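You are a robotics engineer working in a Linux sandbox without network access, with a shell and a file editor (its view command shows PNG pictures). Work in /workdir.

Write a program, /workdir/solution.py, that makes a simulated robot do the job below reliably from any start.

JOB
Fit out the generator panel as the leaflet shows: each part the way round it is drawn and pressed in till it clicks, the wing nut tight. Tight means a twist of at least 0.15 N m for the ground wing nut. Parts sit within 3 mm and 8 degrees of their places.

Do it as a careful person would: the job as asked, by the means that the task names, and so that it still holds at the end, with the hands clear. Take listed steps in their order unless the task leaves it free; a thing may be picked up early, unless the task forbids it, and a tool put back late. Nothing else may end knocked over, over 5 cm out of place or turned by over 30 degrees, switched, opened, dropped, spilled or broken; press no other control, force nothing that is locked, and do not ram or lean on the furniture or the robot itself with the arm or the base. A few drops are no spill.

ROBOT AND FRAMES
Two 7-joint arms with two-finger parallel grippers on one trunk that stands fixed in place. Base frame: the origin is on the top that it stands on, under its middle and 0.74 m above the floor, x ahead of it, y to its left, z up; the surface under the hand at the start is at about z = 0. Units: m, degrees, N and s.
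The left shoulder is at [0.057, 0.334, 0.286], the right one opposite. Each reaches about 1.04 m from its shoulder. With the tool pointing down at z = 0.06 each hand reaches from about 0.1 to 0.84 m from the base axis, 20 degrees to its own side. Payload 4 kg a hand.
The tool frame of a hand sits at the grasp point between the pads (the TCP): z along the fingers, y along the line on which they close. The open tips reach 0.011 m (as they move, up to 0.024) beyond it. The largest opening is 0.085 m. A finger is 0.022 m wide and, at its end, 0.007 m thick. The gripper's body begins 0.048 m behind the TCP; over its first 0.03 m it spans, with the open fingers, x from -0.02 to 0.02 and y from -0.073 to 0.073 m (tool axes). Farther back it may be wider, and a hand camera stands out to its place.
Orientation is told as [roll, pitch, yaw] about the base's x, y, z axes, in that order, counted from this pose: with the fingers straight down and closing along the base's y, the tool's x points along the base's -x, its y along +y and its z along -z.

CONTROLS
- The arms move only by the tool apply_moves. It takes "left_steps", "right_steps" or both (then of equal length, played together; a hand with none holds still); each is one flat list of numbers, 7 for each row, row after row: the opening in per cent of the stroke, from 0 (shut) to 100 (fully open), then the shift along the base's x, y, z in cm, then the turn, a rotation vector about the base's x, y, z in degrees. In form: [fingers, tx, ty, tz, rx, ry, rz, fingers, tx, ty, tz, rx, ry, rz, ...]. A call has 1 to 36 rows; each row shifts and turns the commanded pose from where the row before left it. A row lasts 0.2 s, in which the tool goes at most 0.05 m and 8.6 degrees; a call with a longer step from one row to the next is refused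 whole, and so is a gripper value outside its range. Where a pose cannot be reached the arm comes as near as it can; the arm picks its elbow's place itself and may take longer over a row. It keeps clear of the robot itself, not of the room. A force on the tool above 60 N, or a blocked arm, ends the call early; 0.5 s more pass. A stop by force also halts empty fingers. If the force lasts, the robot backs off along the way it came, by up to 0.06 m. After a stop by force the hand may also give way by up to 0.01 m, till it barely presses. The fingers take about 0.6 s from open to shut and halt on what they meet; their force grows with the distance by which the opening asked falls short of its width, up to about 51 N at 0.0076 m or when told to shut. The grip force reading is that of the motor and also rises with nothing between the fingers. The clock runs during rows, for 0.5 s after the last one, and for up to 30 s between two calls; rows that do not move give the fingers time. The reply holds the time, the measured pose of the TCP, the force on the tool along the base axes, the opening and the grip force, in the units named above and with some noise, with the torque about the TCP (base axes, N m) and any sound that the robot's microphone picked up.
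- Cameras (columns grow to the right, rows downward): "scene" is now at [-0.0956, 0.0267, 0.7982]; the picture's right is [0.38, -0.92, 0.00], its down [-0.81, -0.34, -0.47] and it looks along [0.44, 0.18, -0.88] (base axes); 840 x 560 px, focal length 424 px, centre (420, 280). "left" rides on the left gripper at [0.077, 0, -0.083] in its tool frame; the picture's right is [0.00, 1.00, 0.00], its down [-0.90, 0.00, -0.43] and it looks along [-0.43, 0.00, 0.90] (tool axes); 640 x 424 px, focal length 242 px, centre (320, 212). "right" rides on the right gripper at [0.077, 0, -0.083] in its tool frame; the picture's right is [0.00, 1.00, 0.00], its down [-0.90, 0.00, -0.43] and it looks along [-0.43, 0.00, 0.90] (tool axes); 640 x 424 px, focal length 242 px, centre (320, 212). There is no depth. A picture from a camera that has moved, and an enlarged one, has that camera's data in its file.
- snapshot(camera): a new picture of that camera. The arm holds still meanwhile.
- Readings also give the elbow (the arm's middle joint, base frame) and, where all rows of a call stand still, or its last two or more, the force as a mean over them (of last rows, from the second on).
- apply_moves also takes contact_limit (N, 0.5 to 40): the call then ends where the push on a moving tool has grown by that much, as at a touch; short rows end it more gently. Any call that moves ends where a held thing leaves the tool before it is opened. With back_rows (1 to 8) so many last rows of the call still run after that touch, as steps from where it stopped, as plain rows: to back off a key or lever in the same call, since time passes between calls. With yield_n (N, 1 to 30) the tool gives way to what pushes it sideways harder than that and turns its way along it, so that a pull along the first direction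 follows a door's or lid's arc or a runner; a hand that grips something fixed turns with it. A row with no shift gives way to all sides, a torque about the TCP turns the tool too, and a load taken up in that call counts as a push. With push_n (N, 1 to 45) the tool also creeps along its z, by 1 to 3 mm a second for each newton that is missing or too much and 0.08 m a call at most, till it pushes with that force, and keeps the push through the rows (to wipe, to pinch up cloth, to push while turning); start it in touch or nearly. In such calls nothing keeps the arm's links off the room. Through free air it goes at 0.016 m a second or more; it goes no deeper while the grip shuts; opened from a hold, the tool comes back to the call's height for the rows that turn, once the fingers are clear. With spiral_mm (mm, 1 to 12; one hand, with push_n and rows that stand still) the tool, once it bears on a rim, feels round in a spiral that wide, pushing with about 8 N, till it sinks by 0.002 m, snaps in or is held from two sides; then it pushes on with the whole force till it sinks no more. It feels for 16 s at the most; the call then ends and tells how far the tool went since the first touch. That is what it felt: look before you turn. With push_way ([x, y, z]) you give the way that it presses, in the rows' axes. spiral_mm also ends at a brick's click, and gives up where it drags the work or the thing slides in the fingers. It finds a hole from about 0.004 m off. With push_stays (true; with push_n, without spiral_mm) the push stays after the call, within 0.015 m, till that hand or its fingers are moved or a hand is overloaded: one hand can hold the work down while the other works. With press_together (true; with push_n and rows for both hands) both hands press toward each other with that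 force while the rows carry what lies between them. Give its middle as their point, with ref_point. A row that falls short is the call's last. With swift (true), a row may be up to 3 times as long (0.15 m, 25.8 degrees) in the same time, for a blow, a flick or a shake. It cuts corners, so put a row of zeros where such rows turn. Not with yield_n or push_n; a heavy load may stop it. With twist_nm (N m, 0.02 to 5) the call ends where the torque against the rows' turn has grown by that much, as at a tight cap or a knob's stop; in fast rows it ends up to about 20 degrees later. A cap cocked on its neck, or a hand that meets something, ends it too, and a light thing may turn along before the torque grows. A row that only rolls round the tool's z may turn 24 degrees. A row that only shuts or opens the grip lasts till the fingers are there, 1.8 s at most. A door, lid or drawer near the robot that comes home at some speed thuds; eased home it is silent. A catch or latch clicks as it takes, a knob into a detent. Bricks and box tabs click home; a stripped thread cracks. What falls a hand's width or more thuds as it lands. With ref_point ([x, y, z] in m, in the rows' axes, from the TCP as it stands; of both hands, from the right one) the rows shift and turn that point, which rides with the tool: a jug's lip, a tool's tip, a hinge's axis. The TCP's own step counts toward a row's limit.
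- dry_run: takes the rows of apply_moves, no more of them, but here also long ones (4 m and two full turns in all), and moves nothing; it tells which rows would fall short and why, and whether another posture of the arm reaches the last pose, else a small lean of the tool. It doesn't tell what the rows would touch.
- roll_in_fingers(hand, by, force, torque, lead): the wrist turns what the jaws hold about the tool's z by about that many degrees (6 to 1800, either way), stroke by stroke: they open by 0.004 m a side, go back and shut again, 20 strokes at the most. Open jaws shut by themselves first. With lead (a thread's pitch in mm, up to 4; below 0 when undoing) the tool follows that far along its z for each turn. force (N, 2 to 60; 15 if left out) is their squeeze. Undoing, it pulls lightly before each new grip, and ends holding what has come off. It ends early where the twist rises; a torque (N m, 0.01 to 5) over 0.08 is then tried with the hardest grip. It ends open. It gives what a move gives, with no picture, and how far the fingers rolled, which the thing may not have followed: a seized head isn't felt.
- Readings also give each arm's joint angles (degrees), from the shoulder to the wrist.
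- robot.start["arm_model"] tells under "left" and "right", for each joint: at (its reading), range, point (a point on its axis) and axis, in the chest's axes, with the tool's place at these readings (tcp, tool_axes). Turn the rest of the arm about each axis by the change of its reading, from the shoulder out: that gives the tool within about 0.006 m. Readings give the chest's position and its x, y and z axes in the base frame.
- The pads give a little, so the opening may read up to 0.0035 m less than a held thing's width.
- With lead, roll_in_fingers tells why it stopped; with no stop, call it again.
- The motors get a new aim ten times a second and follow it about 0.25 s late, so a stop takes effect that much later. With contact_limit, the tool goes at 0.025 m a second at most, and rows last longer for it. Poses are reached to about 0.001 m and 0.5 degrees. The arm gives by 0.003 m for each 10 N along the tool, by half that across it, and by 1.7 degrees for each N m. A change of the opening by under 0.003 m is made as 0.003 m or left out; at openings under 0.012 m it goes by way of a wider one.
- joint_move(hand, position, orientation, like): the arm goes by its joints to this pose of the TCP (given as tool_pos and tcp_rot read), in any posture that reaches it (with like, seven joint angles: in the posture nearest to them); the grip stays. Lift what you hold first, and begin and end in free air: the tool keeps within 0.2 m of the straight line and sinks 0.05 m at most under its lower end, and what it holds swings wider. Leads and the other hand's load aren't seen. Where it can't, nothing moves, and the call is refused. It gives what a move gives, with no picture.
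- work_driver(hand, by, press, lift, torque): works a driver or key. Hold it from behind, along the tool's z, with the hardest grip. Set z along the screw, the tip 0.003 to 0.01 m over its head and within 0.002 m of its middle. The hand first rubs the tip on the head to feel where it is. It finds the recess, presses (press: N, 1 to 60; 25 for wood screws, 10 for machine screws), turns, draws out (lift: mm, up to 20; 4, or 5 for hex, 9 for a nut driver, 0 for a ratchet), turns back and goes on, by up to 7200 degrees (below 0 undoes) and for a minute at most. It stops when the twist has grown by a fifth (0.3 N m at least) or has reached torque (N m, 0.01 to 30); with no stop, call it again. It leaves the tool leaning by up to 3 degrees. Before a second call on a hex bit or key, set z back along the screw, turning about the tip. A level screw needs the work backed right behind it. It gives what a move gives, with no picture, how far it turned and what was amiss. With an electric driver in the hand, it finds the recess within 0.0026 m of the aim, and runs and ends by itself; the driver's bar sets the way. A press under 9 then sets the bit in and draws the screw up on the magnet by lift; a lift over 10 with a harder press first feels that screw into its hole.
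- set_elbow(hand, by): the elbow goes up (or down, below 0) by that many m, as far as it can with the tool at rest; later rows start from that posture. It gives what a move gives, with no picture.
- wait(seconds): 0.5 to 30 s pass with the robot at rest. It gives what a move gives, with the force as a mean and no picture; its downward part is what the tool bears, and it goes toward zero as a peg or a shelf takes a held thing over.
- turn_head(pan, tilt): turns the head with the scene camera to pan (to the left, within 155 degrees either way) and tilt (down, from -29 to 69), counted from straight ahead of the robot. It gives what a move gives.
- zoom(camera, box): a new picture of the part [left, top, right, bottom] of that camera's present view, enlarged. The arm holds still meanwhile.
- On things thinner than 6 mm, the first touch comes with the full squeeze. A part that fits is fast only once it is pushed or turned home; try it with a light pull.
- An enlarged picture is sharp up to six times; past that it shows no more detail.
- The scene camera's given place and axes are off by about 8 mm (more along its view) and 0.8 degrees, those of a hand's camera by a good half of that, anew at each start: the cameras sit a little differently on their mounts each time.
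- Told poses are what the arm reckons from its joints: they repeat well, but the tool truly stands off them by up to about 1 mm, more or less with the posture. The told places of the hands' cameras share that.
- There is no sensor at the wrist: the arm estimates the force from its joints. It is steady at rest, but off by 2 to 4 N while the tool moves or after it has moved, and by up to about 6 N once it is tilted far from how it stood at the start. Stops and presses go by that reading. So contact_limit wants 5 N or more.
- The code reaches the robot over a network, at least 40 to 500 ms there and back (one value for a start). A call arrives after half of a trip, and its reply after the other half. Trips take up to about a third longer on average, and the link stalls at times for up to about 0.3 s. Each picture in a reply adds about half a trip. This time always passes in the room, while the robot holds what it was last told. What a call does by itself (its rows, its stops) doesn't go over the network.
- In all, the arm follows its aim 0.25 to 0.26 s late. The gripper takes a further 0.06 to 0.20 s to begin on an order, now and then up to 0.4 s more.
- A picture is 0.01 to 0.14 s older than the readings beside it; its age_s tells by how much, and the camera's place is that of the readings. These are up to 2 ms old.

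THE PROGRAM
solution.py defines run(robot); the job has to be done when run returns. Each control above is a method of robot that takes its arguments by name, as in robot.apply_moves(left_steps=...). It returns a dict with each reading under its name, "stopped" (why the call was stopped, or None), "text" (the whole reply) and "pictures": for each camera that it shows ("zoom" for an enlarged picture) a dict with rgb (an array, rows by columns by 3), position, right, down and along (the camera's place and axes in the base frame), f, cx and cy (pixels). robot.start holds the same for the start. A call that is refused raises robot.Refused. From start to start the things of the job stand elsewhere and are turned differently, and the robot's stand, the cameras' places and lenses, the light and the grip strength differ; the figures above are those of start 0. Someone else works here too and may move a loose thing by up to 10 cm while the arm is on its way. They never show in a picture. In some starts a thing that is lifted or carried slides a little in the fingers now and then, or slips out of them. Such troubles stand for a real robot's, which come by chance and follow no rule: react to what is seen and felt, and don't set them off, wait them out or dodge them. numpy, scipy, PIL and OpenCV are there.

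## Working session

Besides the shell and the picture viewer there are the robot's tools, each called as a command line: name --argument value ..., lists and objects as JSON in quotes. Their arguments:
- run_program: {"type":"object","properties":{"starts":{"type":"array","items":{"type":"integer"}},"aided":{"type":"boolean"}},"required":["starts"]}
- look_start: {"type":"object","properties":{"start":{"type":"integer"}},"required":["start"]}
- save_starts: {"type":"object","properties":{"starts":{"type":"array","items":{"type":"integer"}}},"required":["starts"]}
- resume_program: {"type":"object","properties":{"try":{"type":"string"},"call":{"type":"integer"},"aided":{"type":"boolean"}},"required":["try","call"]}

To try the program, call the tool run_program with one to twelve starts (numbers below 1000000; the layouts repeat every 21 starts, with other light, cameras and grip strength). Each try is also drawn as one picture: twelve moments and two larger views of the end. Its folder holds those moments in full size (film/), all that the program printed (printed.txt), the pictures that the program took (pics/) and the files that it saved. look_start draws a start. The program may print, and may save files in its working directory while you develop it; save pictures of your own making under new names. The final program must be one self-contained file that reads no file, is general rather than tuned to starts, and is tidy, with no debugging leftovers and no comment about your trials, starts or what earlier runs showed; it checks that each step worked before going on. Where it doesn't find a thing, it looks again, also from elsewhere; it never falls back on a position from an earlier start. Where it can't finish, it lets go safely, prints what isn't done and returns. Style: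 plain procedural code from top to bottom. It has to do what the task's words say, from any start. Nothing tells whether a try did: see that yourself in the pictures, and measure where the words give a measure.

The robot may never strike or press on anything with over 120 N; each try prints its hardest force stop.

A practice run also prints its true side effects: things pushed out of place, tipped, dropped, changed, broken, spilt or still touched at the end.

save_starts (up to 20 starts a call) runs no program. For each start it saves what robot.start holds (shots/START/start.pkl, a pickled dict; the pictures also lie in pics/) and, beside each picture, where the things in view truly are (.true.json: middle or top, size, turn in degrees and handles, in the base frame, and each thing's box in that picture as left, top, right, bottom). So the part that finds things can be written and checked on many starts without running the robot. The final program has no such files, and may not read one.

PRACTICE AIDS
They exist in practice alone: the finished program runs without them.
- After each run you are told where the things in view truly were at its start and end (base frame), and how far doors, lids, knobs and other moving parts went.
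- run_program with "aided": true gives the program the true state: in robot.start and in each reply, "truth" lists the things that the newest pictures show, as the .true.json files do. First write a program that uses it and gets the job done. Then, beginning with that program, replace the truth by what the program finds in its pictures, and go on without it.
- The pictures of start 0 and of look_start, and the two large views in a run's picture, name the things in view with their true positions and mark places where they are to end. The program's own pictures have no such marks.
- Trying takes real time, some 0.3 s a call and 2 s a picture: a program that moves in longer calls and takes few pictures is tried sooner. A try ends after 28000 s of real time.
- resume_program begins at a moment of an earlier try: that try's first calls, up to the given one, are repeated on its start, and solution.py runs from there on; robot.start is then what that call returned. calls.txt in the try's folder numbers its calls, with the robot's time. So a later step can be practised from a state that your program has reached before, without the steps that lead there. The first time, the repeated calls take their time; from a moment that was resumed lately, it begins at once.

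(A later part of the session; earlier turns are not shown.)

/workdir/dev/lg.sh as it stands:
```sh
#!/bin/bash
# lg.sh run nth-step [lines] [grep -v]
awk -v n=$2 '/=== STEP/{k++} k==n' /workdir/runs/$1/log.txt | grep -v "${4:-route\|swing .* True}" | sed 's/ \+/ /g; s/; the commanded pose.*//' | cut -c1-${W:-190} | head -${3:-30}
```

run_program --starts '[33,34,35,36,37,38,39,40,41,44,45,53]' --aided true

```text
start 33: the program ran to its end; ended at 1037 s after 442 calls; force stops 1, the hardest at 60 N; side effects: none; picture: runs/024_start33/film.png
truly, at the start (base frame, m): ground collar middle [0.414, 0.223, 0.005], turned 153.0 degrees; square outlet middle [0.108, 0.186, 0.017], turned 107.0 degrees; square outlet middle [0.315, 0.54, 0.017], turned 35.0 degrees; reset breaker middle [0.178, 0.141, 0.011], turned 153.0 degrees; reset breaker middle [0.554, -0.103, 0.011], turned -32.0 degrees; round outlet middle [0.296, -0.228, 0.019], turned -116.0 degrees; accessory port middle [0.226, -0.178, 0.017], turned 155.0 degrees; engine switch middle [0.438, 0.39, 0.014], turned -74.0 degrees; volt meter middle [0.176, 0.612, 0.018], turned -114.0 degrees; hour meter middle [0.47, 0.328, 0.016], turned 105.0 degrees; green pilot light middle [0.493, 0.407, 0.013], turned -6.0 degrees; orange pilot light middle [0.547, 0.548, 0.013], turned 118.0 degrees; dust cap middle [0.475, 0.025, 0.009], turned 32.0 degrees; ground wing nut middle [0.198, -0.041, 0.009], turned 57.0 degrees; generator panel leaflet middle [0.623, 0.236, 0.133], turned -90.0 degrees; spray can middle [0.67, 0.835, 0.1], turned -102.0 degrees
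truly, at the end (base frame, m): ground collar middle [0.331, 0.045, 0.05], turned -178.0 degrees; square outlet middle [0.259, 0.29, 0.037], turned -90.0 degrees; square outlet middle [0.259, 0.355, 0.037], turned -90.0 degrees; reset breaker middle [0.259, 0.111, 0.042], turned 89.0 degrees; reset breaker middle [0.259, 0.235, 0.042], turned -90.0 degrees; round outlet middle [0.259, 0.173, 0.035], turned -90.0 degrees; accessory port middle [0.259, 0.052, 0.037], turned 155.0 degrees; engine switch middle [0.331, 0.36, 0.042], turned -90.0 degrees; volt meter middle [0.331, 0.295, 0.036], turned -90.0 degrees; hour meter middle [0.331, 0.22, 0.038], turned -90.0 degrees; green pilot light middle [0.331, 0.158, 0.042], turned -35.0 degrees; orange pilot light middle [0.331, 0.111, 0.042], turned 58.0 degrees; dust cap middle [0.259, 0.052, 0.054], turned 3.0 degrees; ground wing nut middle [0.331, 0.045, 0.063], turned 104.0 degrees
All parts are fitted.

start 34: the program ran to its end; ended at 853 s after 447 calls; force stops 0; side effects: none; picture: runs/024_start34/film.png
truly, at the start (base frame, m): ground collar middle [0.18, -0.234, 0.005], turned -88.0 degrees; square outlet middle [0.095, 0.22, 0.017], turned -165.0 degrees; reset breaker middle [0.433, -0.044, 0.011], turned -168.0 degrees; reset breaker middle [0.437, 0.063, 0.011], turned -99.0 degrees; round outlet middle [0.152, 0.103, 0.019], turned 133.0 degrees; accessory port middle [0.097, -0.001, 0.017], turned -59.0 degrees; engine switch middle [0.38, 0.632, 0.014], turned -109.0 degrees; volt meter middle [0.338, 0.493, 0.018], turned -9.0 degrees; hour meter middle [0.485, 0.543, 0.016], turned 155.0 degrees; green pilot light middle [0.332, 0.565, 0.013], turned -65.0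 degrees; orange pilot light middle [0.319, 0.622, 0.013], turned 164.0 degrees; dust cap middle [0.163, -0.046, 0.009], turned 89.0 degrees; ground wing nut middle [0.284, -0.225, 0.009], turned 43.0 degrees; generator panel leaflet middle [0.635, 0.247, 0.133], turned -94.0 degrees
truly, at the end (base frame, m): ground collar middle [0.331, 0.046, 0.05], turned -60.0 degrees; square outlet middle [0.259, 0.355, 0.037], turned -90.0 degrees; square outlet middle [0.259, 0.29, 0.037], turned -90.0 degrees; reset breaker middle [0.259, 0.111, 0.042], turned -90.0 degrees; reset breaker middle [0.259, 0.235, 0.042], turned -90.0 degrees; round outlet middle [0.259, 0.173, 0.035], turned 150.0 degrees; accessory port middle [0.259, 0.052, 0.037], turned -59.0 degrees; engine switch middle [0.331, 0.36, 0.042], turned -90.0 degrees; volt meter middle [0.331, 0.295, 0.036], turned -90.0 degrees; hour meter middle [0.331, 0.22, 0.038], turned -90.0 degrees; green pilot light middle [0.331, 0.158, 0.042], turned 116.0 degrees; orange pilot light middle [0.331, 0.111, 0.042], turned 75.0 degrees; dust cap middle [0.259, 0.052, 0.054], turned 89.0 degrees; ground wing nut middle [0.331, 0.045, 0.063], turned 159.0 degrees
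All parts are fitted.

start 35: the program ran to its end; ended at 943 s after 489 calls; force stops 0; side effects: none; picture: runs/024_start35/film.png
truly, at the start (base frame, m): ground collar middle [0.459, 0.093, 0.005], turned -90.0 degrees; square outlet middle [0.433, 0.322, 0.017], turned -137.0 degrees; square outlet middle [0.379, 0.505, 0.017], turned 22.0 degrees; reset breaker middle [0.258, -0.172, 0.011], turned 16.0 degrees; reset breaker middle [0.191, 0.006, 0.011], turned -170.0 degrees; round outlet middle [0.192, -0.086, 0.019], turned 120.0 degrees; accessory port middle [0.464, -0.028, 0.017], turned 7.0 degrees; engine switch middle [0.294, 0.624, 0.014], turned 124.0 degrees; volt meter middle [0.143, 0.222, 0.018], turned 60.0 degrees; hour meter middle [0.478, 0.532, 0.016], turned -177.0 degrees; green pilot light middle [0.23, 0.504, 0.013], turned 157.0 degrees; orange pilot light middle [0.509, 0.466, 0.013], turned 38.0 degrees; dust cap middle [0.288, -0.1, 0.009], turned -95.0 degrees; ground wing nut middle [0.285, -0.238, 0.009], turned 70.0 degrees; generator panel leaflet middle [0.602, 0.167, 0.133], turned -91.0 degrees
truly, at the end (base frame, m): ground collar middle [0.331, 0.046, 0.05], turned -89.0 degrees; square outlet middle [0.259, 0.355, 0.037], turned -90.0 degrees; square outlet middle [0.259, 0.29, 0.037], turned -90.0 degrees; reset breaker middle [0.259, 0.235, 0.042], turned -90.0 degrees; reset breaker middle [0.259, 0.111, 0.042], turned 90.0 degrees; round outlet middle [0.259, 0.173, 0.035], turned 150.0 degrees; accessory port middle [0.259, 0.052, 0.037], turned 13.0 degrees; engine switch middle [0.331, 0.36, 0.042], turned -90.0 degrees; volt meter middle [0.331, 0.295, 0.036], turned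 -90.0 degrees; hour meter middle [0.331, 0.22, 0.038], turned -90.0 degrees; green pilot light middle [0.331, 0.158, 0.042], turned 37.0 degrees; orange pilot light middle [0.331, 0.111, 0.042], turned -22.0 degrees; dust cap middle [0.259, 0.052, 0.054], turned -37.0 degrees; ground wing nut middle [0.331, 0.045, 0.063], turned -169.0 degrees
All parts are fitted.

start 36: the program ran to its end; ended at 1397 s after 551 calls; force stops 0; side effects: none; picture: runs/024_start36/film.png
truly, at the start (base frame, m): ground collar middle [0.108, 0.078, 0.005], turned 19.0 degrees; square outlet middle [0.539, 0.524, 0.017], turned -174.0 degrees; square outlet middle [0.438, 0.466, 0.017], turned 152.0 degrees; reset breaker middle [0.141, 0.331, 0.011], turned 120.0 degrees; reset breaker middle [0.105, -0.078, 0.011], turned 174.0 degrees; round outlet middle [0.138, 0.16, 0.019], turned -62.0 degrees; accessory port middle [0.194, -0.08, 0.017], turned 135.0 degrees; engine switch middle [0.324, 0.582, 0.014], turned 106.0 degrees; volt meter middle [0.418, 0.374, 0.018], turned -140.0 degrees; hour meter middle [0.354, 0.645, 0.016], turned -121.0 degrees; green pilot light middle [0.26, 0.59, 0.013], turned 154.0 degrees; dust cap middle [0.414, 0.031, 0.009], turned 23.0 degrees; ground wing nut middle [0.286, -0.006, 0.009], turned -116.0 degrees; generator panel leaflet middle [0.591, 0.216, 0.133], turned -93.0 degrees
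truly, at the end (base frame, m): ground collar middle [0.332, 0.144, 0.05], turned -12.0 degrees; square outlet middle [0.259, 0.455, 0.037], turned -90.0 degrees; square outlet middle [0.259, 0.39, 0.037], turned -90.0 degrees; reset breaker middle [0.009, 0.247, 0.011], turned -21.0 degrees; reset breaker middle [0.259, 0.335, 0.042], turned -90.0 degrees; round outlet middle [0.138, 0.16, 0.019], turned -62.0 degrees; accessory port middle [0.194, -0.08, 0.017], turned 135.0 degrees; engine switch middle [0.331, 0.46, 0.042], turned -90.0 degrees; volt meter middle [0.331, 0.395, 0.036], turned -90.0 degrees; hour meter middle [0.331, 0.32, 0.038], turned -90.0 degrees; green pilot light middle [0.331, 0.258, 0.042], turned 44.0 degrees; orange pilot light middle [0.331, 0.211, 0.042], turned 78.0 degrees; dust cap middle [0.414, 0.031, 0.009], turned 23.0 degrees; ground wing nut middle [0.331, 0.145, 0.063], turned -87.0 degrees
Not done: reset breaker, round outlet, accessory port, dust cap

start 37: the program ran to its end; ended at 853 s after 458 calls; force stops 0; side effects: none; picture: runs/024_start37/film.png
truly, at the start (base frame, m): ground collar middle [0.344, 0.036, 0.005], turned -71.0 degrees; square outlet middle [0.469, 0.158, 0.017], turned 84.0 degrees; square outlet middle [0.312, 0.385, 0.017], turned 0.0 degrees; reset breaker middle [0.224, -0.253, 0.011], turned -80.0 degrees; reset breaker middle [0.066, -0.096, 0.011], turned -142.0 degrees; round outlet middle [0.027, 0.163, 0.019], turned 94.0 degrees; accessory port middle [0.192, 0.014, 0.017], turned -37.0 degrees; engine switch middle [0.688, 0.327, 0.014], turned -145.0 degrees; volt meter middle [0.647, 0.424, 0.018], turned -15.0 degrees; hour meter middle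 [0.598, 0.259, 0.016], turned 90.0 degrees; green pilot light middle [0.563, 0.4, 0.013], turned 63.0 degrees; orange pilot light middle [0.761, 0.441, 0.013], turned -27.0 degrees; dust cap middle [0.274, -0.039, 0.009], turned -13.0 degrees; ground wing nut middle [-0.034, 0.21, 0.009], turned -1.0 degrees; generator panel leaflet middle [0.539, -0.02, 0.133], turned -138.0 degrees
truly, at the end (base frame, m): ground collar middle [0.267, 0.081, 0.05], turned -85.0 degrees; square outlet middle [0.434, 0.351, 0.037], turned -135.0 degrees; square outlet middle [0.388, 0.305, 0.037], turned -135.0 degrees; reset breaker middle [0.349, 0.266, 0.042], turned 45.0 degrees; reset breaker middle [0.262, 0.178, 0.042], turned 45.0 degrees; round outlet middle [0.305, 0.222, 0.035], turned -15.0 degrees; accessory port middle [0.22, 0.137, 0.037], turned 1.0 degrees; engine switch middle [0.489, 0.303, 0.042], turned -135.0 degrees; volt meter middle [0.443, 0.257, 0.036], turned -135.0 degrees; hour meter middle [0.39, 0.204, 0.038], turned -135.0 degrees; green pilot light middle [0.346, 0.161, 0.042], turned -11.0 degrees; orange pilot light middle [0.313, 0.127, 0.042], turned -163.0 degrees; dust cap middle [0.22, 0.137, 0.054], turned -29.0 degrees; ground wing nut middle [0.266, 0.081, 0.063], turned -59.0 degrees
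All parts are fitted.

start 38: the program ran to its end; ended at 1041 s after 514 calls; force stops 0; side effects: none; picture: runs/024_start38/film.png
truly, at the start (base frame, m): ground collar middle [0.711, 0.11, 0.005], turned 52.0 degrees; square outlet middle [0.424, -0.167, 0.017], turned 123.0 degrees; square outlet middle [0.434, -0.254, 0.017], turned -131.0 degrees; reset breaker middle [0.407, 0.11, 0.011], turned -72.0 degrees; reset breaker middle [0.518, 0.169, 0.011], turned -19.0 degrees; round outlet middle [0.527, -0.168, 0.019], turned 141.0 degrees; accessory port middle [0.655, 0.119, 0.017], turned -118.0 degrees; engine switch middle [0.194, 0.045, 0.014], turned -84.0 degrees; volt meter middle [0.259, 0.171, 0.018], turned -33.0 degrees; hour meter middle [0.181, -0.132, 0.016], turned -75.0 degrees; green pilot light middle [0.506, 0.107, 0.013], turned -61.0 degrees; orange pilot light middle [0.103, 0.088, 0.013], turned -40.0 degrees; dust cap middle [0.826, 0.0, 0.009], turned 115.0 degrees; ground wing nut middle [0.877, 0.19, 0.009], turned 150.0 degrees; generator panel leaflet middle [0.478, 0.345, 0.133], turned 1.0 degrees
truly, at the end (base frame, m): ground collar middle [0.655, 0.031, 0.05], turned 83.0 degrees; square outlet middle [0.41, -0.041, 0.037], turned 0.0 degrees; square outlet middle [0.345, -0.041, 0.037], turned 0.0 degrees; reset breaker middle [0.589, -0.041, 0.042], turned 180.0 degrees; reset breaker middle [0.465, -0.041, 0.042], turned 0.0 degrees; round outlet middle [0.527, -0.041, 0.035], turned 121.0 degrees; accessory port middle [0.648, -0.041, 0.037], turned -87.0 degrees; engine switch middle [0.34, 0.031, 0.042], turned 0.0 degrees; volt meter middle [0.405, 0.031, 0.036], turned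 0.0 degrees; hour meter middle [0.48, 0.031, 0.038], turned 0.0 degrees; green pilot light middle [0.542, 0.031, 0.042], turned -121.0 degrees; orange pilot light middle [0.589, 0.031, 0.042], turned -69.0 degrees; dust cap middle [0.648, -0.041, 0.054], turned 86.0 degrees; ground wing nut middle [0.655, 0.031, 0.063], turned -165.0 degrees; generator panel leaflet middle [0.478, 0.345, 0.133], turned 1.0 degrees
All parts are fitted.

start 39: the program ran to its end; ended at 1112 s after 587 calls; force stops 0; side effects: none; picture: runs/024_start39/film.png
truly, at the start (base frame, m): ground collar middle [0.02, 0.149, 0.005], turned 174.0 degrees; square outlet middle [0.396, 0.552, 0.017], turned 62.0 degrees; square outlet middle [0.161, 0.763, 0.017], turned -32.0 degrees; reset breaker middle [0.155, 0.23, 0.011], turned -161.0 degrees; reset breaker middle [0.429, 0.253, 0.011], turned -39.0 degrees; round outlet middle [0.131, -0.075, 0.019], turned -139.0 degrees; accessory port middle [0.411, -0.069, 0.017], turned -109.0 degrees; engine switch middle [0.266, 0.562, 0.014], turned -177.0 degrees; volt meter middle [0.243, 0.645, 0.018], turned 176.0 degrees; hour meter middle [0.258, 0.722, 0.016], turned -2.0 degrees; green pilot light middle [0.172, 0.48, 0.013], turned -125.0 degrees; orange pilot light middle [0.433, 0.667, 0.013], turned 78.0 degrees; dust cap middle [0.363, 0.046, 0.009], turned 97.0 degrees; ground wing nut middle [0.522, 0.017, 0.009], turned -98.0 degrees; generator panel leaflet middle [0.619, 0.337, 0.133], turned -83.0 degrees
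truly, at the end (base frame, m): ground collar middle [0.331, 0.146, 0.05], turned 113.0 degrees; square outlet middle [0.259, 0.39, 0.037], turned -90.0 degrees; square outlet middle [0.259, 0.455, 0.037], turned -90.0 degrees; reset breaker middle [0.259, 0.335, 0.042], turned -90.0 degrees; reset breaker middle [0.259, 0.211, 0.042], turned -90.0 degrees; round outlet middle [0.259, 0.273, 0.035], turned -90.0 degrees; accessory port middle [0.259, 0.152, 0.037], turned -96.0 degrees; engine switch middle [0.331, 0.46, 0.042], turned -90.0 degrees; volt meter middle [0.331, 0.395, 0.036], turned -90.0 degrees; hour meter middle [0.331, 0.32, 0.038], turned -90.0 degrees; green pilot light middle [0.331, 0.258, 0.042], turned 177.0 degrees; orange pilot light middle [0.331, 0.211, 0.042], turned -12.0 degrees; dust cap middle [0.259, 0.152, 0.054], turned 106.0 degrees; ground wing nut middle [0.331, 0.145, 0.063], turned -77.0 degrees
All parts are fitted.

start 40: the program ran to its end; ended at 27 s after 7 calls; force stops 0; side effects: none; picture: runs/024_start40/film.png
truly, at the start (base frame, m): ground collar middle [0.121, 0.176, 0.005], turned 7.0 degrees; square outlet middle [0.821, -0.081, 0.017], turned 155.0 degrees; square outlet middle [0.907, 0.07, 0.017], turned -62.0 degrees; reset breaker middle [0.185, -0.124, 0.011], turned 90.0 degrees; reset breaker middle [0.063, 0.107, 0.011], turned 20.0 degrees; round outlet middle [0.424, 0.139, 0.019], turned -70.0 degrees; accessory port middle [0.061, -0.075, 0.017], turned -157.0 degrees; engine switch middle [0.705, 0.219, 0.014], turned -16.0 degrees; volt meter middle [0.713, -0.041, 0.018], turned 147.0 degrees; hour meter middle [0.505, -0.123, 0.016], turned 115.0 degrees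; green pilot light middle [0.79, 0.038, 0.013], turned 42.0 degrees; orange pilot light middle [0.484, 0.239, 0.013], turned -53.0 degrees; dust cap middle [0.187, 0.137, 0.009], turned -100.0 degrees; ground wing nut middle [0.113, -0.171, 0.009], turned -64.0 degrees; generator panel leaflet middle [0.394, -0.27, 0.133], turned 180.0 degrees
truly, at the end (base frame, m): ground collar middle [0.121, 0.176, 0.005], turned 7.0 degrees; square outlet middle [0.907, 0.07, 0.017], turned -62.0 degrees; reset breaker middle [0.185, -0.124, 0.011], turned 90.0 degrees; reset breaker middle [0.063, 0.107, 0.011], turned 20.0 degrees; round outlet middle [0.424, 0.139, 0.019], turned -70.0 degrees; accessory port middle [0.061, -0.075, 0.017], turned -157.0 degrees; engine switch middle [0.705, 0.219, 0.014], turned -16.0 degrees; volt meter middle [0.713, -0.041, 0.018], turned 147.0 degrees; hour meter middle [0.505, -0.123, 0.016], turned 115.0 degrees; green pilot light middle [0.79, 0.038, 0.013], turned 42.0 degrees; orange pilot light middle [0.484, 0.239, 0.013], turned -53.0 degrees; dust cap middle [0.187, 0.137, 0.009], turned -100.0 degrees; ground wing nut middle [0.113, -0.171, 0.009], turned -64.0 degrees; generator panel leaflet middle [0.394, -0.27, 0.133], turned 180.0 degrees
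Not done: the panel could not be found and measured, so nothing is fitted.

start 41: the program ran to its end; ended at 931 s after 507 calls; force stops 0; side effects: none; picture: runs/024_start41/film.png
truly, at the start (base frame, m): ground collar middle [0.671, 0.121, 0.005], turned 102.0 degrees; square outlet middle [0.295, -0.176, 0.017], turned -24.0 degrees; square outlet middle [0.065, -0.137, 0.017], turned 37.0 degrees; reset breaker middle [0.834, -0.1, 0.011], turned -129.0 degrees; reset breaker middle [0.76, 0.136, 0.011], turned -30.0 degrees; round outlet middle [0.544, -0.177, 0.019], turned 154.0 degrees; accessory port middle [0.764, -0.254, 0.017], turned 44.0 degrees; engine switch middle [0.209, 0.101, 0.014], turned 148.0 degrees; volt meter middle [0.56, 0.112, 0.018], turned -170.0 degrees; hour meter middle [0.35, 0.134, 0.016], turned -17.0 degrees; green pilot light middle [0.471, 0.142, 0.013], turned 125.0 degrees; orange pilot light middle [0.246, 0.154, 0.013], turned 147.0 degrees; dust cap middle [0.841, 0.051, 0.009], turned 91.0 degrees; ground wing nut middle [0.725, 0.072, 0.009], turned 114.0 degrees; generator panel leaflet middle [0.414, 0.3, 0.133], turned 1.0 degrees
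truly, at the end (base frame, m): ground collar middle [0.655, 0.031, 0.05], turned 68.0 degrees; square outlet middle [0.345, -0.041, 0.037], turned 0.0 degrees; square outlet middle [0.41, -0.041, 0.037], turned 0.0 degrees; reset breaker middle [0.589, -0.041, 0.042], turned 180.0 degrees; reset breaker middle [0.465, -0.041, 0.042], turned 0.0 degrees; round outlet middle [0.527, -0.041, 0.035], turned 120.0 degrees; accessory port middle [0.648, -0.041, 0.037], turned 75.0 degrees; engine switch middle [0.34, 0.031, 0.042], turned 0.0 degrees; volt meter middle [0.405, 0.031, 0.036], turned 0.0 degrees; hour meter middle [0.48, 0.031, 0.038], turned 0.0 degrees; green pilot light middle [0.542, 0.031, 0.042], turned 96.0 degrees; orange pilot light middle [0.589, 0.031, 0.042], turned 117.0 degrees; dust cap middle [0.648, -0.041, 0.054], turned 91.0 degrees; ground wing nut middle [0.655, 0.031, 0.063], turned 44.0 degrees; generator panel leaflet middle [0.414, 0.3, 0.133], turned 1.0 degrees
All parts are fitted.

start 44: the program ran to its end; ended at 864 s after 476 calls; force stops 0; side effects: none; picture: runs/024_start44/film.png
truly, at the start (base frame, m): ground collar middle [0.745, 0.16, 0.005], turned 92.0 degrees; square outlet middle [0.539, -0.21, 0.017], turned 73.0 degrees; square outlet middle [0.322, -0.11, 0.017], turned -88.0 degrees; reset breaker middle [0.829, 0.041, 0.011], turned -164.0 degrees; reset breaker middle [0.843, -0.044, 0.011], turned 120.0 degrees; round outlet middle [0.724, -0.201, 0.019], turned -86.0 degrees; accessory port middle [0.628, -0.159, 0.017], turned 68.0 degrees; engine switch middle [0.19, -0.063, 0.014], turned 135.0 degrees; volt meter middle [0.542, 0.131, 0.018], turned 154.0 degrees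; hour meter middle [0.169, 0.141, 0.016], turned 35.0 degrees; green pilot light middle [0.257, -0.248, 0.013], turned -81.0 degrees; orange pilot light middle [0.261, -0.149, 0.013], turned 96.0 degrees; dust cap middle [0.669, 0.11, 0.009], turned -24.0 degrees; ground wing nut middle [0.892, 0.145, 0.009], turned -8.0 degrees; generator panel leaflet middle [0.559, 0.294, 0.133], turned 0.0 degrees
truly, at the end (base frame, m): ground collar middle [0.654, 0.032, 0.05], turned 91.0 degrees; square outlet middle [0.345, -0.041, 0.037], turned 0.0 degrees; square outlet middle [0.41, -0.041, 0.037], turned 0.0 degrees; reset breaker middle [0.465, -0.041, 0.042], turned 0.0 degrees; reset breaker middle [0.589, -0.041, 0.042], turned -180.0 degrees; round outlet middle [0.527, -0.041, 0.035], turned -119.0 degrees; accessory port middle [0.648, -0.041, 0.037], turned 75.0 degrees; engine switch middle [0.34, 0.031, 0.042], turned 0.0 degrees; volt meter middle [0.405, 0.031, 0.036], turned 0.0 degrees; hour meter middle [0.48, 0.031, 0.038], turned 0.0 degrees; green pilot light middle [0.542, 0.031, 0.042], turned -21.0 degrees; orange pilot light middle [0.589, 0.031, 0.042], turned 155.0 degrees; dust cap middle [0.648, -0.041, 0.054], turned -23.0 degrees; ground wing nut middle [0.655, 0.031, 0.063], turned 0.0 degrees; generator panel leaflet middle [0.559, 0.294, 0.133], turned 0.0 degrees
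All parts are fitted.

start 45: the program ran to its end; ended at 864 s after 476 calls; force stops 0; side effects: none; picture: runs/024_start45/film.png
truly, at the start (base frame, m): ground collar middle [0.241, -0.192, 0.005], turned -59.0 degrees; square outlet middle [0.517, 0.469, 0.017], turned -117.0 degrees; square outlet middle [0.364, 0.475, 0.017], turned -167.0 degrees; reset breaker middle [0.392, -0.152, 0.011], turned -145.0 degrees; reset breaker middle [0.391, -0.27, 0.011], turned -92.0 degrees; round outlet middle [0.156, 0.193, 0.019], turned 168.0 degrees; accessory port middle [0.248, -0.252, 0.017], turned -82.0 degrees; volt meter middle [0.384, 0.589, 0.018], turned -9.0 degrees; hour meter middle [0.445, 0.27, 0.016], turned -175.0 degrees; green pilot light middle [0.136, 0.276, 0.013], turned -98.0 degrees; dust cap middle [0.202, -0.107, 0.009], turned 106.0 degrees; ground wing nut middle [0.428, -0.011, 0.009], turned -67.0 degrees; generator panel leaflet middle [0.607, 0.075, 0.133], turned -95.0 degrees; terminal box middle [0.67, -0.485, 0.025], turned -78.0 degrees
truly, at the end (base frame, m): ground collar middle [0.332, -0.005, 0.05], turned -29.0 degrees; square outlet middle [0.259, 0.305, 0.037], turned -90.0 degrees; square outlet middle [0.259, 0.24, 0.037], turned -90.0 degrees; reset breaker middle [0.259, 0.061, 0.042], turned -90.0 degrees; reset breaker middle [0.259, 0.185, 0.042], turned -90.0 degrees; round outlet middle [0.259, 0.123, 0.035], turned 150.0 degrees; accessory port middle [0.259, 0.002, 0.037], turned -75.0 degrees; engine switch middle [0.331, 0.31, 0.042], turned -90.0 degrees; volt meter middle [0.331, 0.245, 0.036], turned -90.0 degrees; hour meter middle [0.331, 0.17, 0.038], turned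 -90.0 degrees; green pilot light middle [0.331, 0.108, 0.042], turned -9.0 degrees; orange pilot light middle [0.331, 0.061, 0.042], turned -101.0 degrees; dust cap middle [0.259, 0.002, 0.054], turned 106.0 degrees; ground wing nut middle [0.331, -0.005, 0.063], turned -27.0 degrees
All parts are fitted.

start 53: the program ran to its end; ended at 852 s after 447 calls; force stops 0; side effects: none; picture: runs/024_start53/film.png
truly, at the start (base frame, m): square outlet middle [0.107, 0.224, 0.017], turned -53.0 degrees; square outlet middle [0.235, 0.45, 0.017], turned -56.0 degrees; reset breaker middle [0.11, 0.078, 0.011], turned -38.0 degrees; reset breaker middle [0.385, 0.092, 0.011], turned -180.0 degrees; round outlet middle [0.156, -0.248, 0.019], turned 146.0 degrees; accessory port middle [0.354, -0.02, 0.017], turned 44.0 degrees; engine switch middle [0.317, 0.53, 0.014], turned -175.0 degrees; hour meter middle [0.513, 0.426, 0.016], turned 96.0 degrees; green pilot light middle [0.242, 0.521, 0.013], turned 61.0 degrees; dust cap middle [0.301, -0.098, 0.009], turned -157.0 degrees; ground wing nut middle [0.322, -0.257, 0.009], turned 110.0 degrees; generator panel leaflet middle [0.568, 0.098, 0.133], turned -89.0 degrees
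truly, at the end (base frame, m): ground collar middle [0.281, 0.046, 0.05], turned 129.0 degrees; square outlet middle [0.209, 0.29, 0.037], turned -90.0 degrees; square outlet middle [0.209, 0.355, 0.037], turned -90.0 degrees; reset breaker middle [0.209, 0.235, 0.042], turned -90.0 degrees; reset breaker middle [0.209, 0.111, 0.042], turned -90.0 degrees; round outlet middle [0.209, 0.173, 0.035], turned 30.0 degrees; accessory port middle [0.209, 0.052, 0.037], turned 44.0 degrees; engine switch middle [0.281, 0.36, 0.042], turned -90.0 degrees; volt meter middle [0.281, 0.295, 0.036], turned -90.0 degrees; hour meter middle [0.281, 0.22, 0.038], turned -90.0 degrees; green pilot light middle [0.281, 0.158, 0.042], turned -59.0 degrees; orange pilot light middle [0.281, 0.111, 0.042], turned 65.0 degrees; dust cap middle [0.209, 0.052, 0.054], turned 173.0 degrees; ground wing nut middle [0.281, 0.045, 0.063], turned 166.0 degrees
All parts are fitted.
```

```bash
cd /workdir/dev; python3 t_sum.py 024 | grep -v "tips1$"; cat ../runs/024_start40/log.txt | cut -c1-200; W=165 ./lg.sh 024_start36 11 50 'route\|swing .* True\|press\|fallen?\|recognise w.*None'; grep -B6 -A6 "limit at 60" ../runs/024_start33/log.txt | sed 's/ \+/ /g'| cut -c1-170
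```

```text
## 024_start33 ['END real 1475'] 
## 024_start34 ['END real 1327'] 
## 024_start35 ['END real 1428'] 
## 024_start36 ['END real 1815'] 
   ok   engine switch   left1 search1
   FAIL reset breaker   search2 push8 swingF4 revF5 hunt2 askew:w080x2
## 024_start37 ['END real 1328'] 
## 024_start38 ['END real 1490'] 
   ok   reset breaker   bringF1 aside1 swingF6 REF25
## 024_start39 ['END real 1676'] 
   ok   accessory port  left4 search4 pickF1 tips1 bringF2 swingF2 revF1 hunt1
## 024_start40 ['END real 56'] 
## 024_start41 ['END real 1444'] 
   ok   engine switch   REF1
   ok   reset breaker   swingF2 REF10
## 024_start44 ['END real 1372'] 
## 024_start45 ['END real 1367'] 
## 024_start53 ['END real 1280'] 
   ok   engine switch   REF2
   ok   reset breaker   REF1
[   0.0] sight w000 scene True [400.    1.5] 179.4 [ 0.  -0.2 -1.5  5.7  2.  -1.2]
[   0.0] find_work True [0.4   0.002 0.042] 179.4 0.25500000000000045
[   0.0]    route None
[   0.0]    route None
[   0.0]    route None
[   0.0]    route None
[   0.0]    swing right False [160.   0.  -0.  80.  -0. 100.  -0.] dq 166.0
[   0.0]    route None
[   0.0]    route None
[   0.0]    route None
[   0.0]    route None
[   0.0]    swing right False [130.   0.  -0.  80.  -0. 100.  -0.] dq 142.0
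[   0.0]    route None
[   0.0]    route None
[   0.0]    route None
[   0.0]    route None
[   0.0]    swing right False [110.   0.  -0.  80.  -0. 100.  -0.] dq 142.0
[  10.5]    swing right True [  0.   0.  -0.  80.  -0. 100.  -0.] dq 11.0
[  12.9]    swing left True [  0.  40. -37.  83.   4.  69. 103.] dq 1.0
[  12.9] sight w001 left True [399.3   7.7] 179.8 [-0.4 -0.  -5.6 -2.   0.3  1.5]
[  21.8]    swing left True [ 47.  23.   0.  95.  -0.  62. -47.] dq 0.0
[  21.8] sight w002 left True [401.    4.8] 179.9 [-3.7 -1.8 -5.7 -5.7  0.9  0.7]
[  27.3]    swing left True [  60.   30.   21.   84.  -12.   67. -127.] dq 0.0
[  27.3] sight w003 left True [400.9   4.7] 180.0 [-3.  -1.7 -5.7 -5.  -0.7 -2.1]
[  27.3] END real 56 {'fit': 1, 'sight_plate': 1, 'find_work': 2, 'way_costs': 0, 'find_route': 0, 'swing': 0, 'ask': 0, 'look': 0}
[ 812.6] === STEP ('reset breaker', (89, -36, 0)) call 366
[ 812.6] plan right cost 29.2 direct push [-0.021 -0.077 0. ] pitch 60
[ 822.0] recognise w068 [141. 330. 11.] reset breaker at [141.1 330.3 10.6] yaw -60.3 lean 80 | true reset breaker d [ 0.1 -0.7 -0.4] yaw 120.0 tilt 79 met 0.60
[ 822.0] plan right cost 28.2 direct push [-0.021 -0.077 0. ] pitch 60
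[ 841.0] push_along reset breaker at [121.4 252.6 10.6] yaw -60.3 lean 80 | true reset breaker d [ 8.4 -36.4 -0.4] yaw 62.0 tilt 79
[ 841.0] plan right cost 15.6 direct False pitch 36
[ 851.3] recognise w071 [115. 279. 12.] reset breaker at [112.2 288.8 10.6] yaw -117.5 lean 80 | true reset breaker d [-0.8 -0.2 -0.4] yaw 62.0 tilt 79 met 0.61
[ 851.3] review None
[ 851.3] plan right cost 96.6 direct push [0.025 0.025 0. ] pitch 46
[ 868.9] recognise w073 [112. 289. 11.] reset breaker at [112.6 289.6 10.3] yaw -118.3 lean 80 | true reset breaker d [-0.4 0.6 -0.7] yaw 62.0 tilt 79 met 0.52
[ 868.9] plan right cost 95.5 direct push [0.025 0.025 0. ] pitch 46
[ 885.5] push_along reset breaker at [138.2 314.2 10.3] yaw -118.3 lean 80 | true reset breaker d [15.2 6.2 -0.7] yaw 65.0 tilt 79
[ 885.5] plan right cost 36.3 direct push [-0.021 -0.077 0. ] pitch 71
[ 902.6] review None
[ 924.8] hunt w080 1 FOUND reset breaker at [122.7 306.9 10. ] yaw -114.1 lean 77 | true reset breaker d [-0.3 -1.1 -1. ] yaw 65.0 tilt 79 met 0.67
[ 924.8] search True []
[ 924.8] plan left cost 100.6 direct push [0.025 0.025 0. ] pitch 67
[ 937.9] review reset breaker at [122.3 307.9 10.9] yaw -115.0 lean 79 | true reset breaker d [-0.7 -0.1 -0.1] yaw 65.0 tilt 79 met 0.75
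[ 937.9] plan left cost 99.7 direct push [0.025 0.025 0. ] pitch 69
[ 953.6] push_along reset breaker at [147.4 333. 10.9] yaw -115.0 lean 79 | true reset breaker d [ 9.4 -1. -0.1] yaw 66.0 tilt 79
[ 953.6] plan left cost 34.9 direct push [-0.021 -0.077 0. ] pitch 69
[ 960.4] recognise w085 [147. 327. 12.] reset breaker at [137.5 333.4 10.8] yaw -113.8 lean 80 | true reset breaker d [-0.5 -0.6 -0.2] yaw 66.0 tilt 79 met 0.73
[ 960.4] review None
[ 960.4] plan left cost 37.3 direct push [ 0.021 -0.077 0. ] pitch 117
[ 984.5] recognise w087 [137. 333. 11.] reset breaker at [138. 332.7 10.5] yaw -113.4 lean 80 | true reset breaker d [-0. -1.3 -0.5] yaw 66.0 tilt 79 met 0.76
[ 984.5] plan right cost 42.2 direct push [-0.021 -0.077 0. ] pitch 68
[1008.5] recognise w089 [138. 333. 11.] reset breaker at [138.5 333.6 10.6] yaw -113.8 lean 80 | true reset breaker d [ 0.5 -0.4 -0.4] yaw 66.0 tilt 79 met 0.69
[1008.5] plan left cost 36.1 direct push [ 0.021 -0.077 0. ] pitch 117
[1040.4] ! apply_moves stopped in row 10 (left hand): the force on the tool changed by as much as was asked
[1043.2] push_along reset breaker at [143.7 311.7 10.6] yaw -113.8 lean 80 | true reset breaker d [ 3.7 -12.3 -0.4] yaw 63.0 tilt 79
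[1043.2] plan right cost 33.2 direct push [ 0.009 -0.034 0. ] pitch 88
[1065.0] review None
[1082.2] hunt w096 1 FOUND reset breaker at [140. 322.7 10.9] yaw -117.8 lean 79 | true reset breaker d [-0. -1.3 -0.1] yaw 63.0 tilt 79 met 0.75
[1082.2] search True []
[1082.2] plan right cost 40.8 direct push [-0.021 -0.077 0. ] pitch 73
[1096.8] review reset breaker at [140.2 323.4 10.7] yaw -117.6 lean 78 | true reset breaker d [ 0.2 -0.6 -0.3] yaw 63.0 tilt 79 met 0.56
[1096.8] plan right cost 40.6 direct push [-0.021 -0.077 0. ] pitch 73
[1115.6] push_along reset breaker at [120.1 245.1 10.7] yaw -117.6 lean 78 | true reset breaker d [ 15.1 -23.9 -0.3] yaw 30.0 tilt 79
[1115.6] plan right cost 18.2 direct False pitch 48
[1126.6] recognise w101 [103. 255. 12.] reset breaker at [105.5 268.6 10.4] yaw -149.7 lean 80 | true reset breaker d [ 0.5 -0.4 -0.6] yaw 30.0 tilt 79 met 0.66
[1126.6] review None
[1126.6] plan right cost 27.1 direct push [-0.025 -0.025 0. ] pitch 85
[1143.9] recognise w103 [106. 269. 10.] reset breaker at [105.2 268.3 10.2] yaw -149.7 lean 80 | true reset breaker d [ 0.2 -0.7 -0.8] yaw 30.0 tilt 79 met 0.60
[1143.9] plan right cost 26.0 direct push [-0.025 -0.025 0. ] pitch 85
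[1161.3] push_along reset breaker at [ 80.1 243.7 10.2] yaw -149.7 lean 80 | true reset breaker d [ 2.1 -7.3 -0.8] yaw 25.0 tilt 79
[1161.3] plan left cost 12.9 direct True pitch 24
[1170.3] swing left False [ 158. 49. 33. 132. -3. 57. -151.] dq 301.0
[1170.3] plan left cost 20.9 direct True pitch 24
[1177.3] swing left False [ 158. 49. 33. 132. -3. 57. -151.] dq 301.0
[1177.3] plan left cost 28.9 direct True pitch 24
[ 485.0] pick_up True F [ 1.2 -0.7 -1.7] gap 48.0 width 48.0
[ 491.1] swing left True [ 7. 12. 0. 132. -0. 36. -97.] dq 1.0
[ 491.1] in hand w041 True [-0.4 -0.7 -0.3] [-0. 0.5 0. ] volt meter at [330.1 294.8 105.9] yaw -89.8 lean 0 | true volt meter d [-0.9 -0.2 -1.1] yaw -90.0 tilt 0
[ 491.1] aim [-0.6 -0.3 -0.3] [ 0. -0. -0.]
[ 498.3] press 8 {} z 68.2 [331.2 295.9] F [ 0.6 -0.6 -0.5] gap 48.0 
[ 499.4] set_in True [-0.4 0.4 3.9] [ 0. -0.3 0.1]
[ 501.9] ! apply_moves stopped in row 7 (left hand): the force on the tool passed its limit at 60 N (the readings are from after the stop); the commanded None
[ 501.9] press 20 {} z 64.9 [331.5 295. ] F [-0.4 0.4 2.1] gap 48.0 
[ 504.2] ! apply_moves None snap
[ 504.2] press 32 {} z 63.7 [331.1 294.8] F [-6.9 -0.9 32.1] gap 48.0 snap
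[ 509.0] STEP DONE volt meter
[ 509.0] === STEP ('engine switch', (-160, 36, 0)) call 197
[ 509.0] plan left cost 11.6 direct True pitch 24
```

View /workdir/runs/024_start40/film.png

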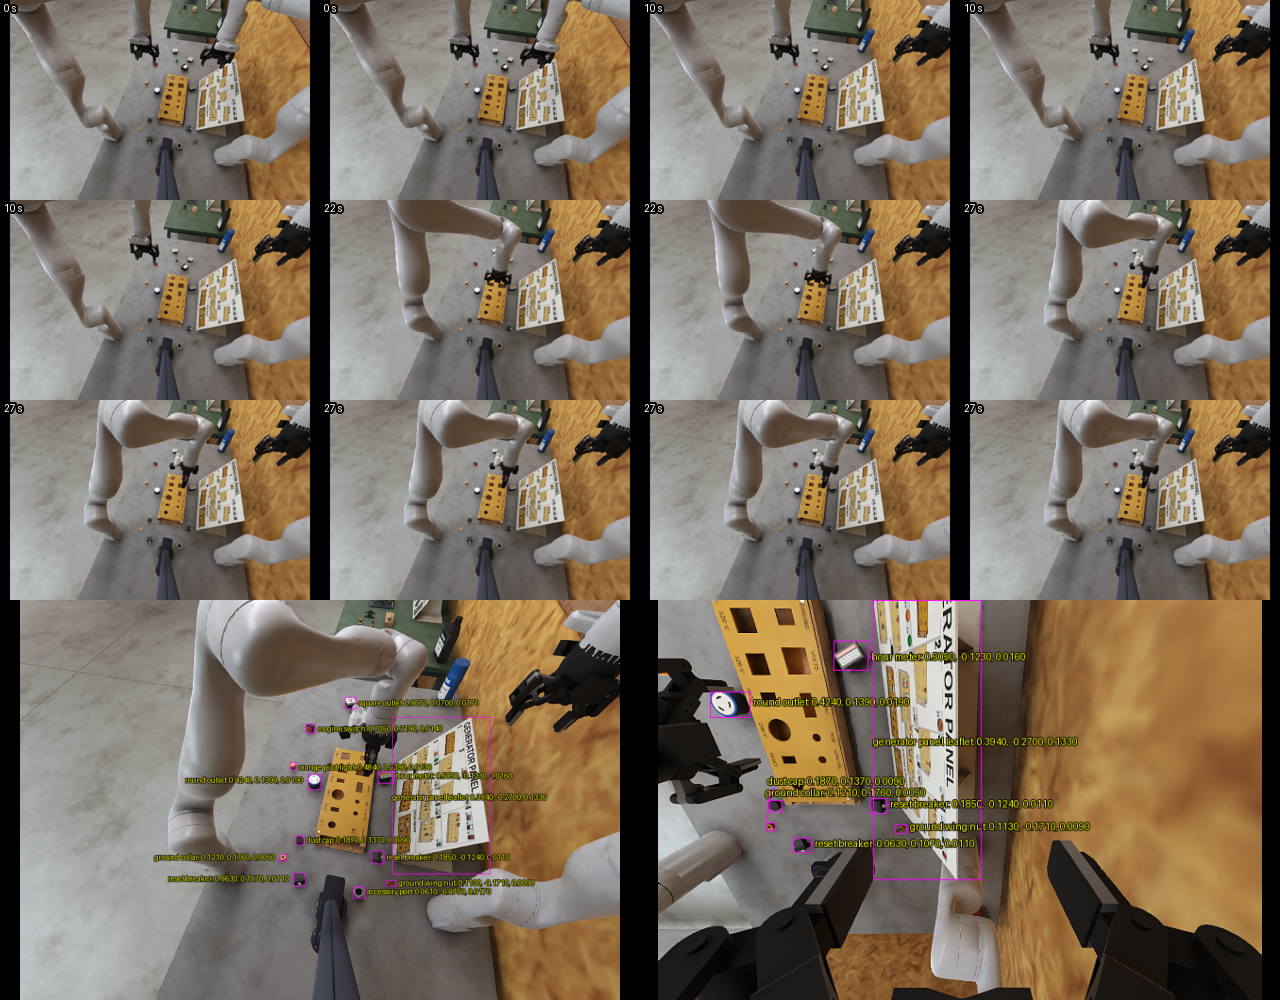

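```bash
cd /workdir; ls; wc -l dev/src/*.py solution.py; cat dev/src/d_room.py
```

```text
dev
pics
runs
shots
solution.py
start0
tmp
   143 dev/src/a_geometry.py
   140 dev/src/b_models.py
   156 dev/src/c_fit.py
    89 dev/src/d_room.py
   115 dev/src/e_arms.py
   291 dev/src/f_plan.py
   476 dev/src/g_see.py
   222 dev/src/h_grasp.py
   351 dev/src/i_work.py
    34 dev/src/z_run.py
  2092 solution.py
  4109 total


# ---------------------------------------------------------------- finding the panel, the wall and the leaflet

def view_of(picture, correction):
    axes = Rotation.from_matrix(np.c_[picture["right"], picture["down"], picture["along"]]).as_matrix()
    told = frame(axes, picture["position"])
    return dict(told=told, pose=nudged(told, correction), f=picture["f"], centre=np.array([picture["cx"], picture["cy"]]),
                image=cv2.GaussianBlur(np.asarray(picture["rgb"], np.float32), (0, 0), 0.7))


def level_grid(middle, reach, step, height):
    x, y = np.meshgrid(*[np.arange(-reach, reach, step) + at for at in middle[:2]])
    return np.stack([x, y, np.full_like(x, height)], -1)


def yellowness(colours):
    return np.clip((colours[..., 1] - colours[..., 2]) / (colours.sum(-1) + 20) * 4, 0, 1)


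def find_panel(view):
    """The pose of the middle of the plate's top, and the share of its outline that the view bears out."""
    step = 5 * MM
    grid = level_grid([0.2, 0], 1.0, step, PLATE_HEIGHT)
    yellow = yellowness(sample(view["image"], project(view, grid))) * in_picture(view, grid)
    matches = []
    for yaw in range(0, 180, 4):
        local = np.abs(carry(turn(Z, -yaw), level_grid([0, 0], 52 * step, step, 0)))[..., :2] / MM
        plate, beside = (local < [190, 80]).all(-1), (local < [250, 125]).all(-1) & (local > [215, 90]).any(-1)
        match = cv2.filter2D(yellow.astype(np.float32), -1, np.float32(plate / plate.sum() - beside / beside.sum()))
        matches.append((match.max(), yaw, grid.reshape(-1, 3)[match.argmax()]))
    _, yaw, middle = max(matches, key=lambda match: match[0])
    fits = [fit(PLATE, shift(*middle) @ turn(Z, yaw + half) @ shift(along * MM, 0, 0), view, [10, 8, 6, 1, 1, 2])
            for half in (0, 180) for along in (-30, 0, 30)]
    pose, met = max(fits, key=lambda found: found[1])
    return levelled(pose, PLATE_HEIGHT), met


def levelled(pose, height):
    return shift(*pose[:2, 3], height) @ turn(Z, np.degrees(np.arctan2(pose[1, 0], pose[0, 0])))


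def find_leaflet(view, panel):
    """The pose of the middle of the leaflet's foot, and the share of its outline that the view bears out."""
    white = np.log(view["image"].min(2) + 10)
    points, outward = LEAFLET_FACE["points"][::4], LEAFLET_FACE["outward"][::4]
    places = level_grid([0, 0.35], 0.4, 8 * MM, 0)[20:70].reshape(-1, 1, 3)
    matches = []
    for yaw in range(-24, 25, 3):
        inside, outside = (carry(levelled(panel, 0), places + carry(turn(Z, yaw), points + side * outward))
                           for side in (-7 * MM, 10 * MM))
        paler = sample(white, project(view, inside)) - sample(white, project(view, outside))
        match = (np.clip(paler, -0.2, 0.4) * in_picture(view, outside)).mean(1)
        matches.append((match.max(), levelled(panel, 0) @ shift(*places[match.argmax(), 0]) @ turn(Z, yaw)))
    fits = [fit(LEAFLET_FACE, pose, view, [8, 8, 4, 0.5, 0.5, 2]) for _, pose in sorted(matches, key=lambda m: -m[0])[:3]]
    pose, met = max(fits, key=lambda found: found[1])
    return levelled(pose, 0), met


def find_wall(view, panel, leaflet):
    """How far behind the panel's middle the grey table meets the wooden wall, or None if that doesn't show."""
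    grid = level_grid([0, 0.5], 0.8, 5 * MM, 0)[100:]
    points = carry(levelled(panel, 0), grid)
    hidden = screened([placed(LEAFLET, leaflet, 15 * MM)], view["pose"][:3, 3], points.reshape(-1, 3))
    seen = in_picture(view, points) & ~hidden.reshape(grid.shape[:2])
    wooden = yellowness(sample(view["image"], project(view, points))) > 0.35
    rise = ndimage.uniform_filter1d(((wooden[6:] * 1.0 - wooden[:-6]) * (seen[6:] & seen[:-6])).sum(1), 5)
    rows = np.flatnonzero((rise > max(15, 0.4 * rise.max())) & (rise == ndimage.maximum_filter1d(rise, 11)))
    return grid[rows[0] + 3, 0, 1] if len(rows) else None


def adjust_cameras(sightings, panel):
    """The panel's pose and each camera's error on its mount, from where the plate's rims showed in several views.

    In each view the camera may also stand a little off, as an arm does from its readings."""
    cameras = ("scene", *HANDS)
    doubt = np.array([[6, 6, 12, 10, 10, 10], [3, 3, 5, 6, 6, 6], [3, 3, 5, 6, 6, 6]]) * MM

    def unpack(values):
        return panel @ shift(*values[:2], 0) @ turn(Z, np.degrees(values[2])), dict(zip(cameras, values[3:21].reshape(3, 6)))

    def misses(values):
        pose, errors = unpack(values)
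        rows = [values[3:21] / doubt.ravel(), values[21:] / (0.4 * MM)]
        for (camera, told, points, rays), offset in zip(sightings, values[21:].reshape(-1, 3)):
            expected = unit(carry(inverse(shift(*offset) @ nudged(told, errors[camera])) @ pose, points))
            rows += [(expected - rays).ravel() / 0.001]
        return np.concatenate(rows)
    return unpack(least_squares(misses, np.zeros(21 + 3 * len(sightings)), x_scale=MM, loss="soft_l1", f_scale=2).x)
```

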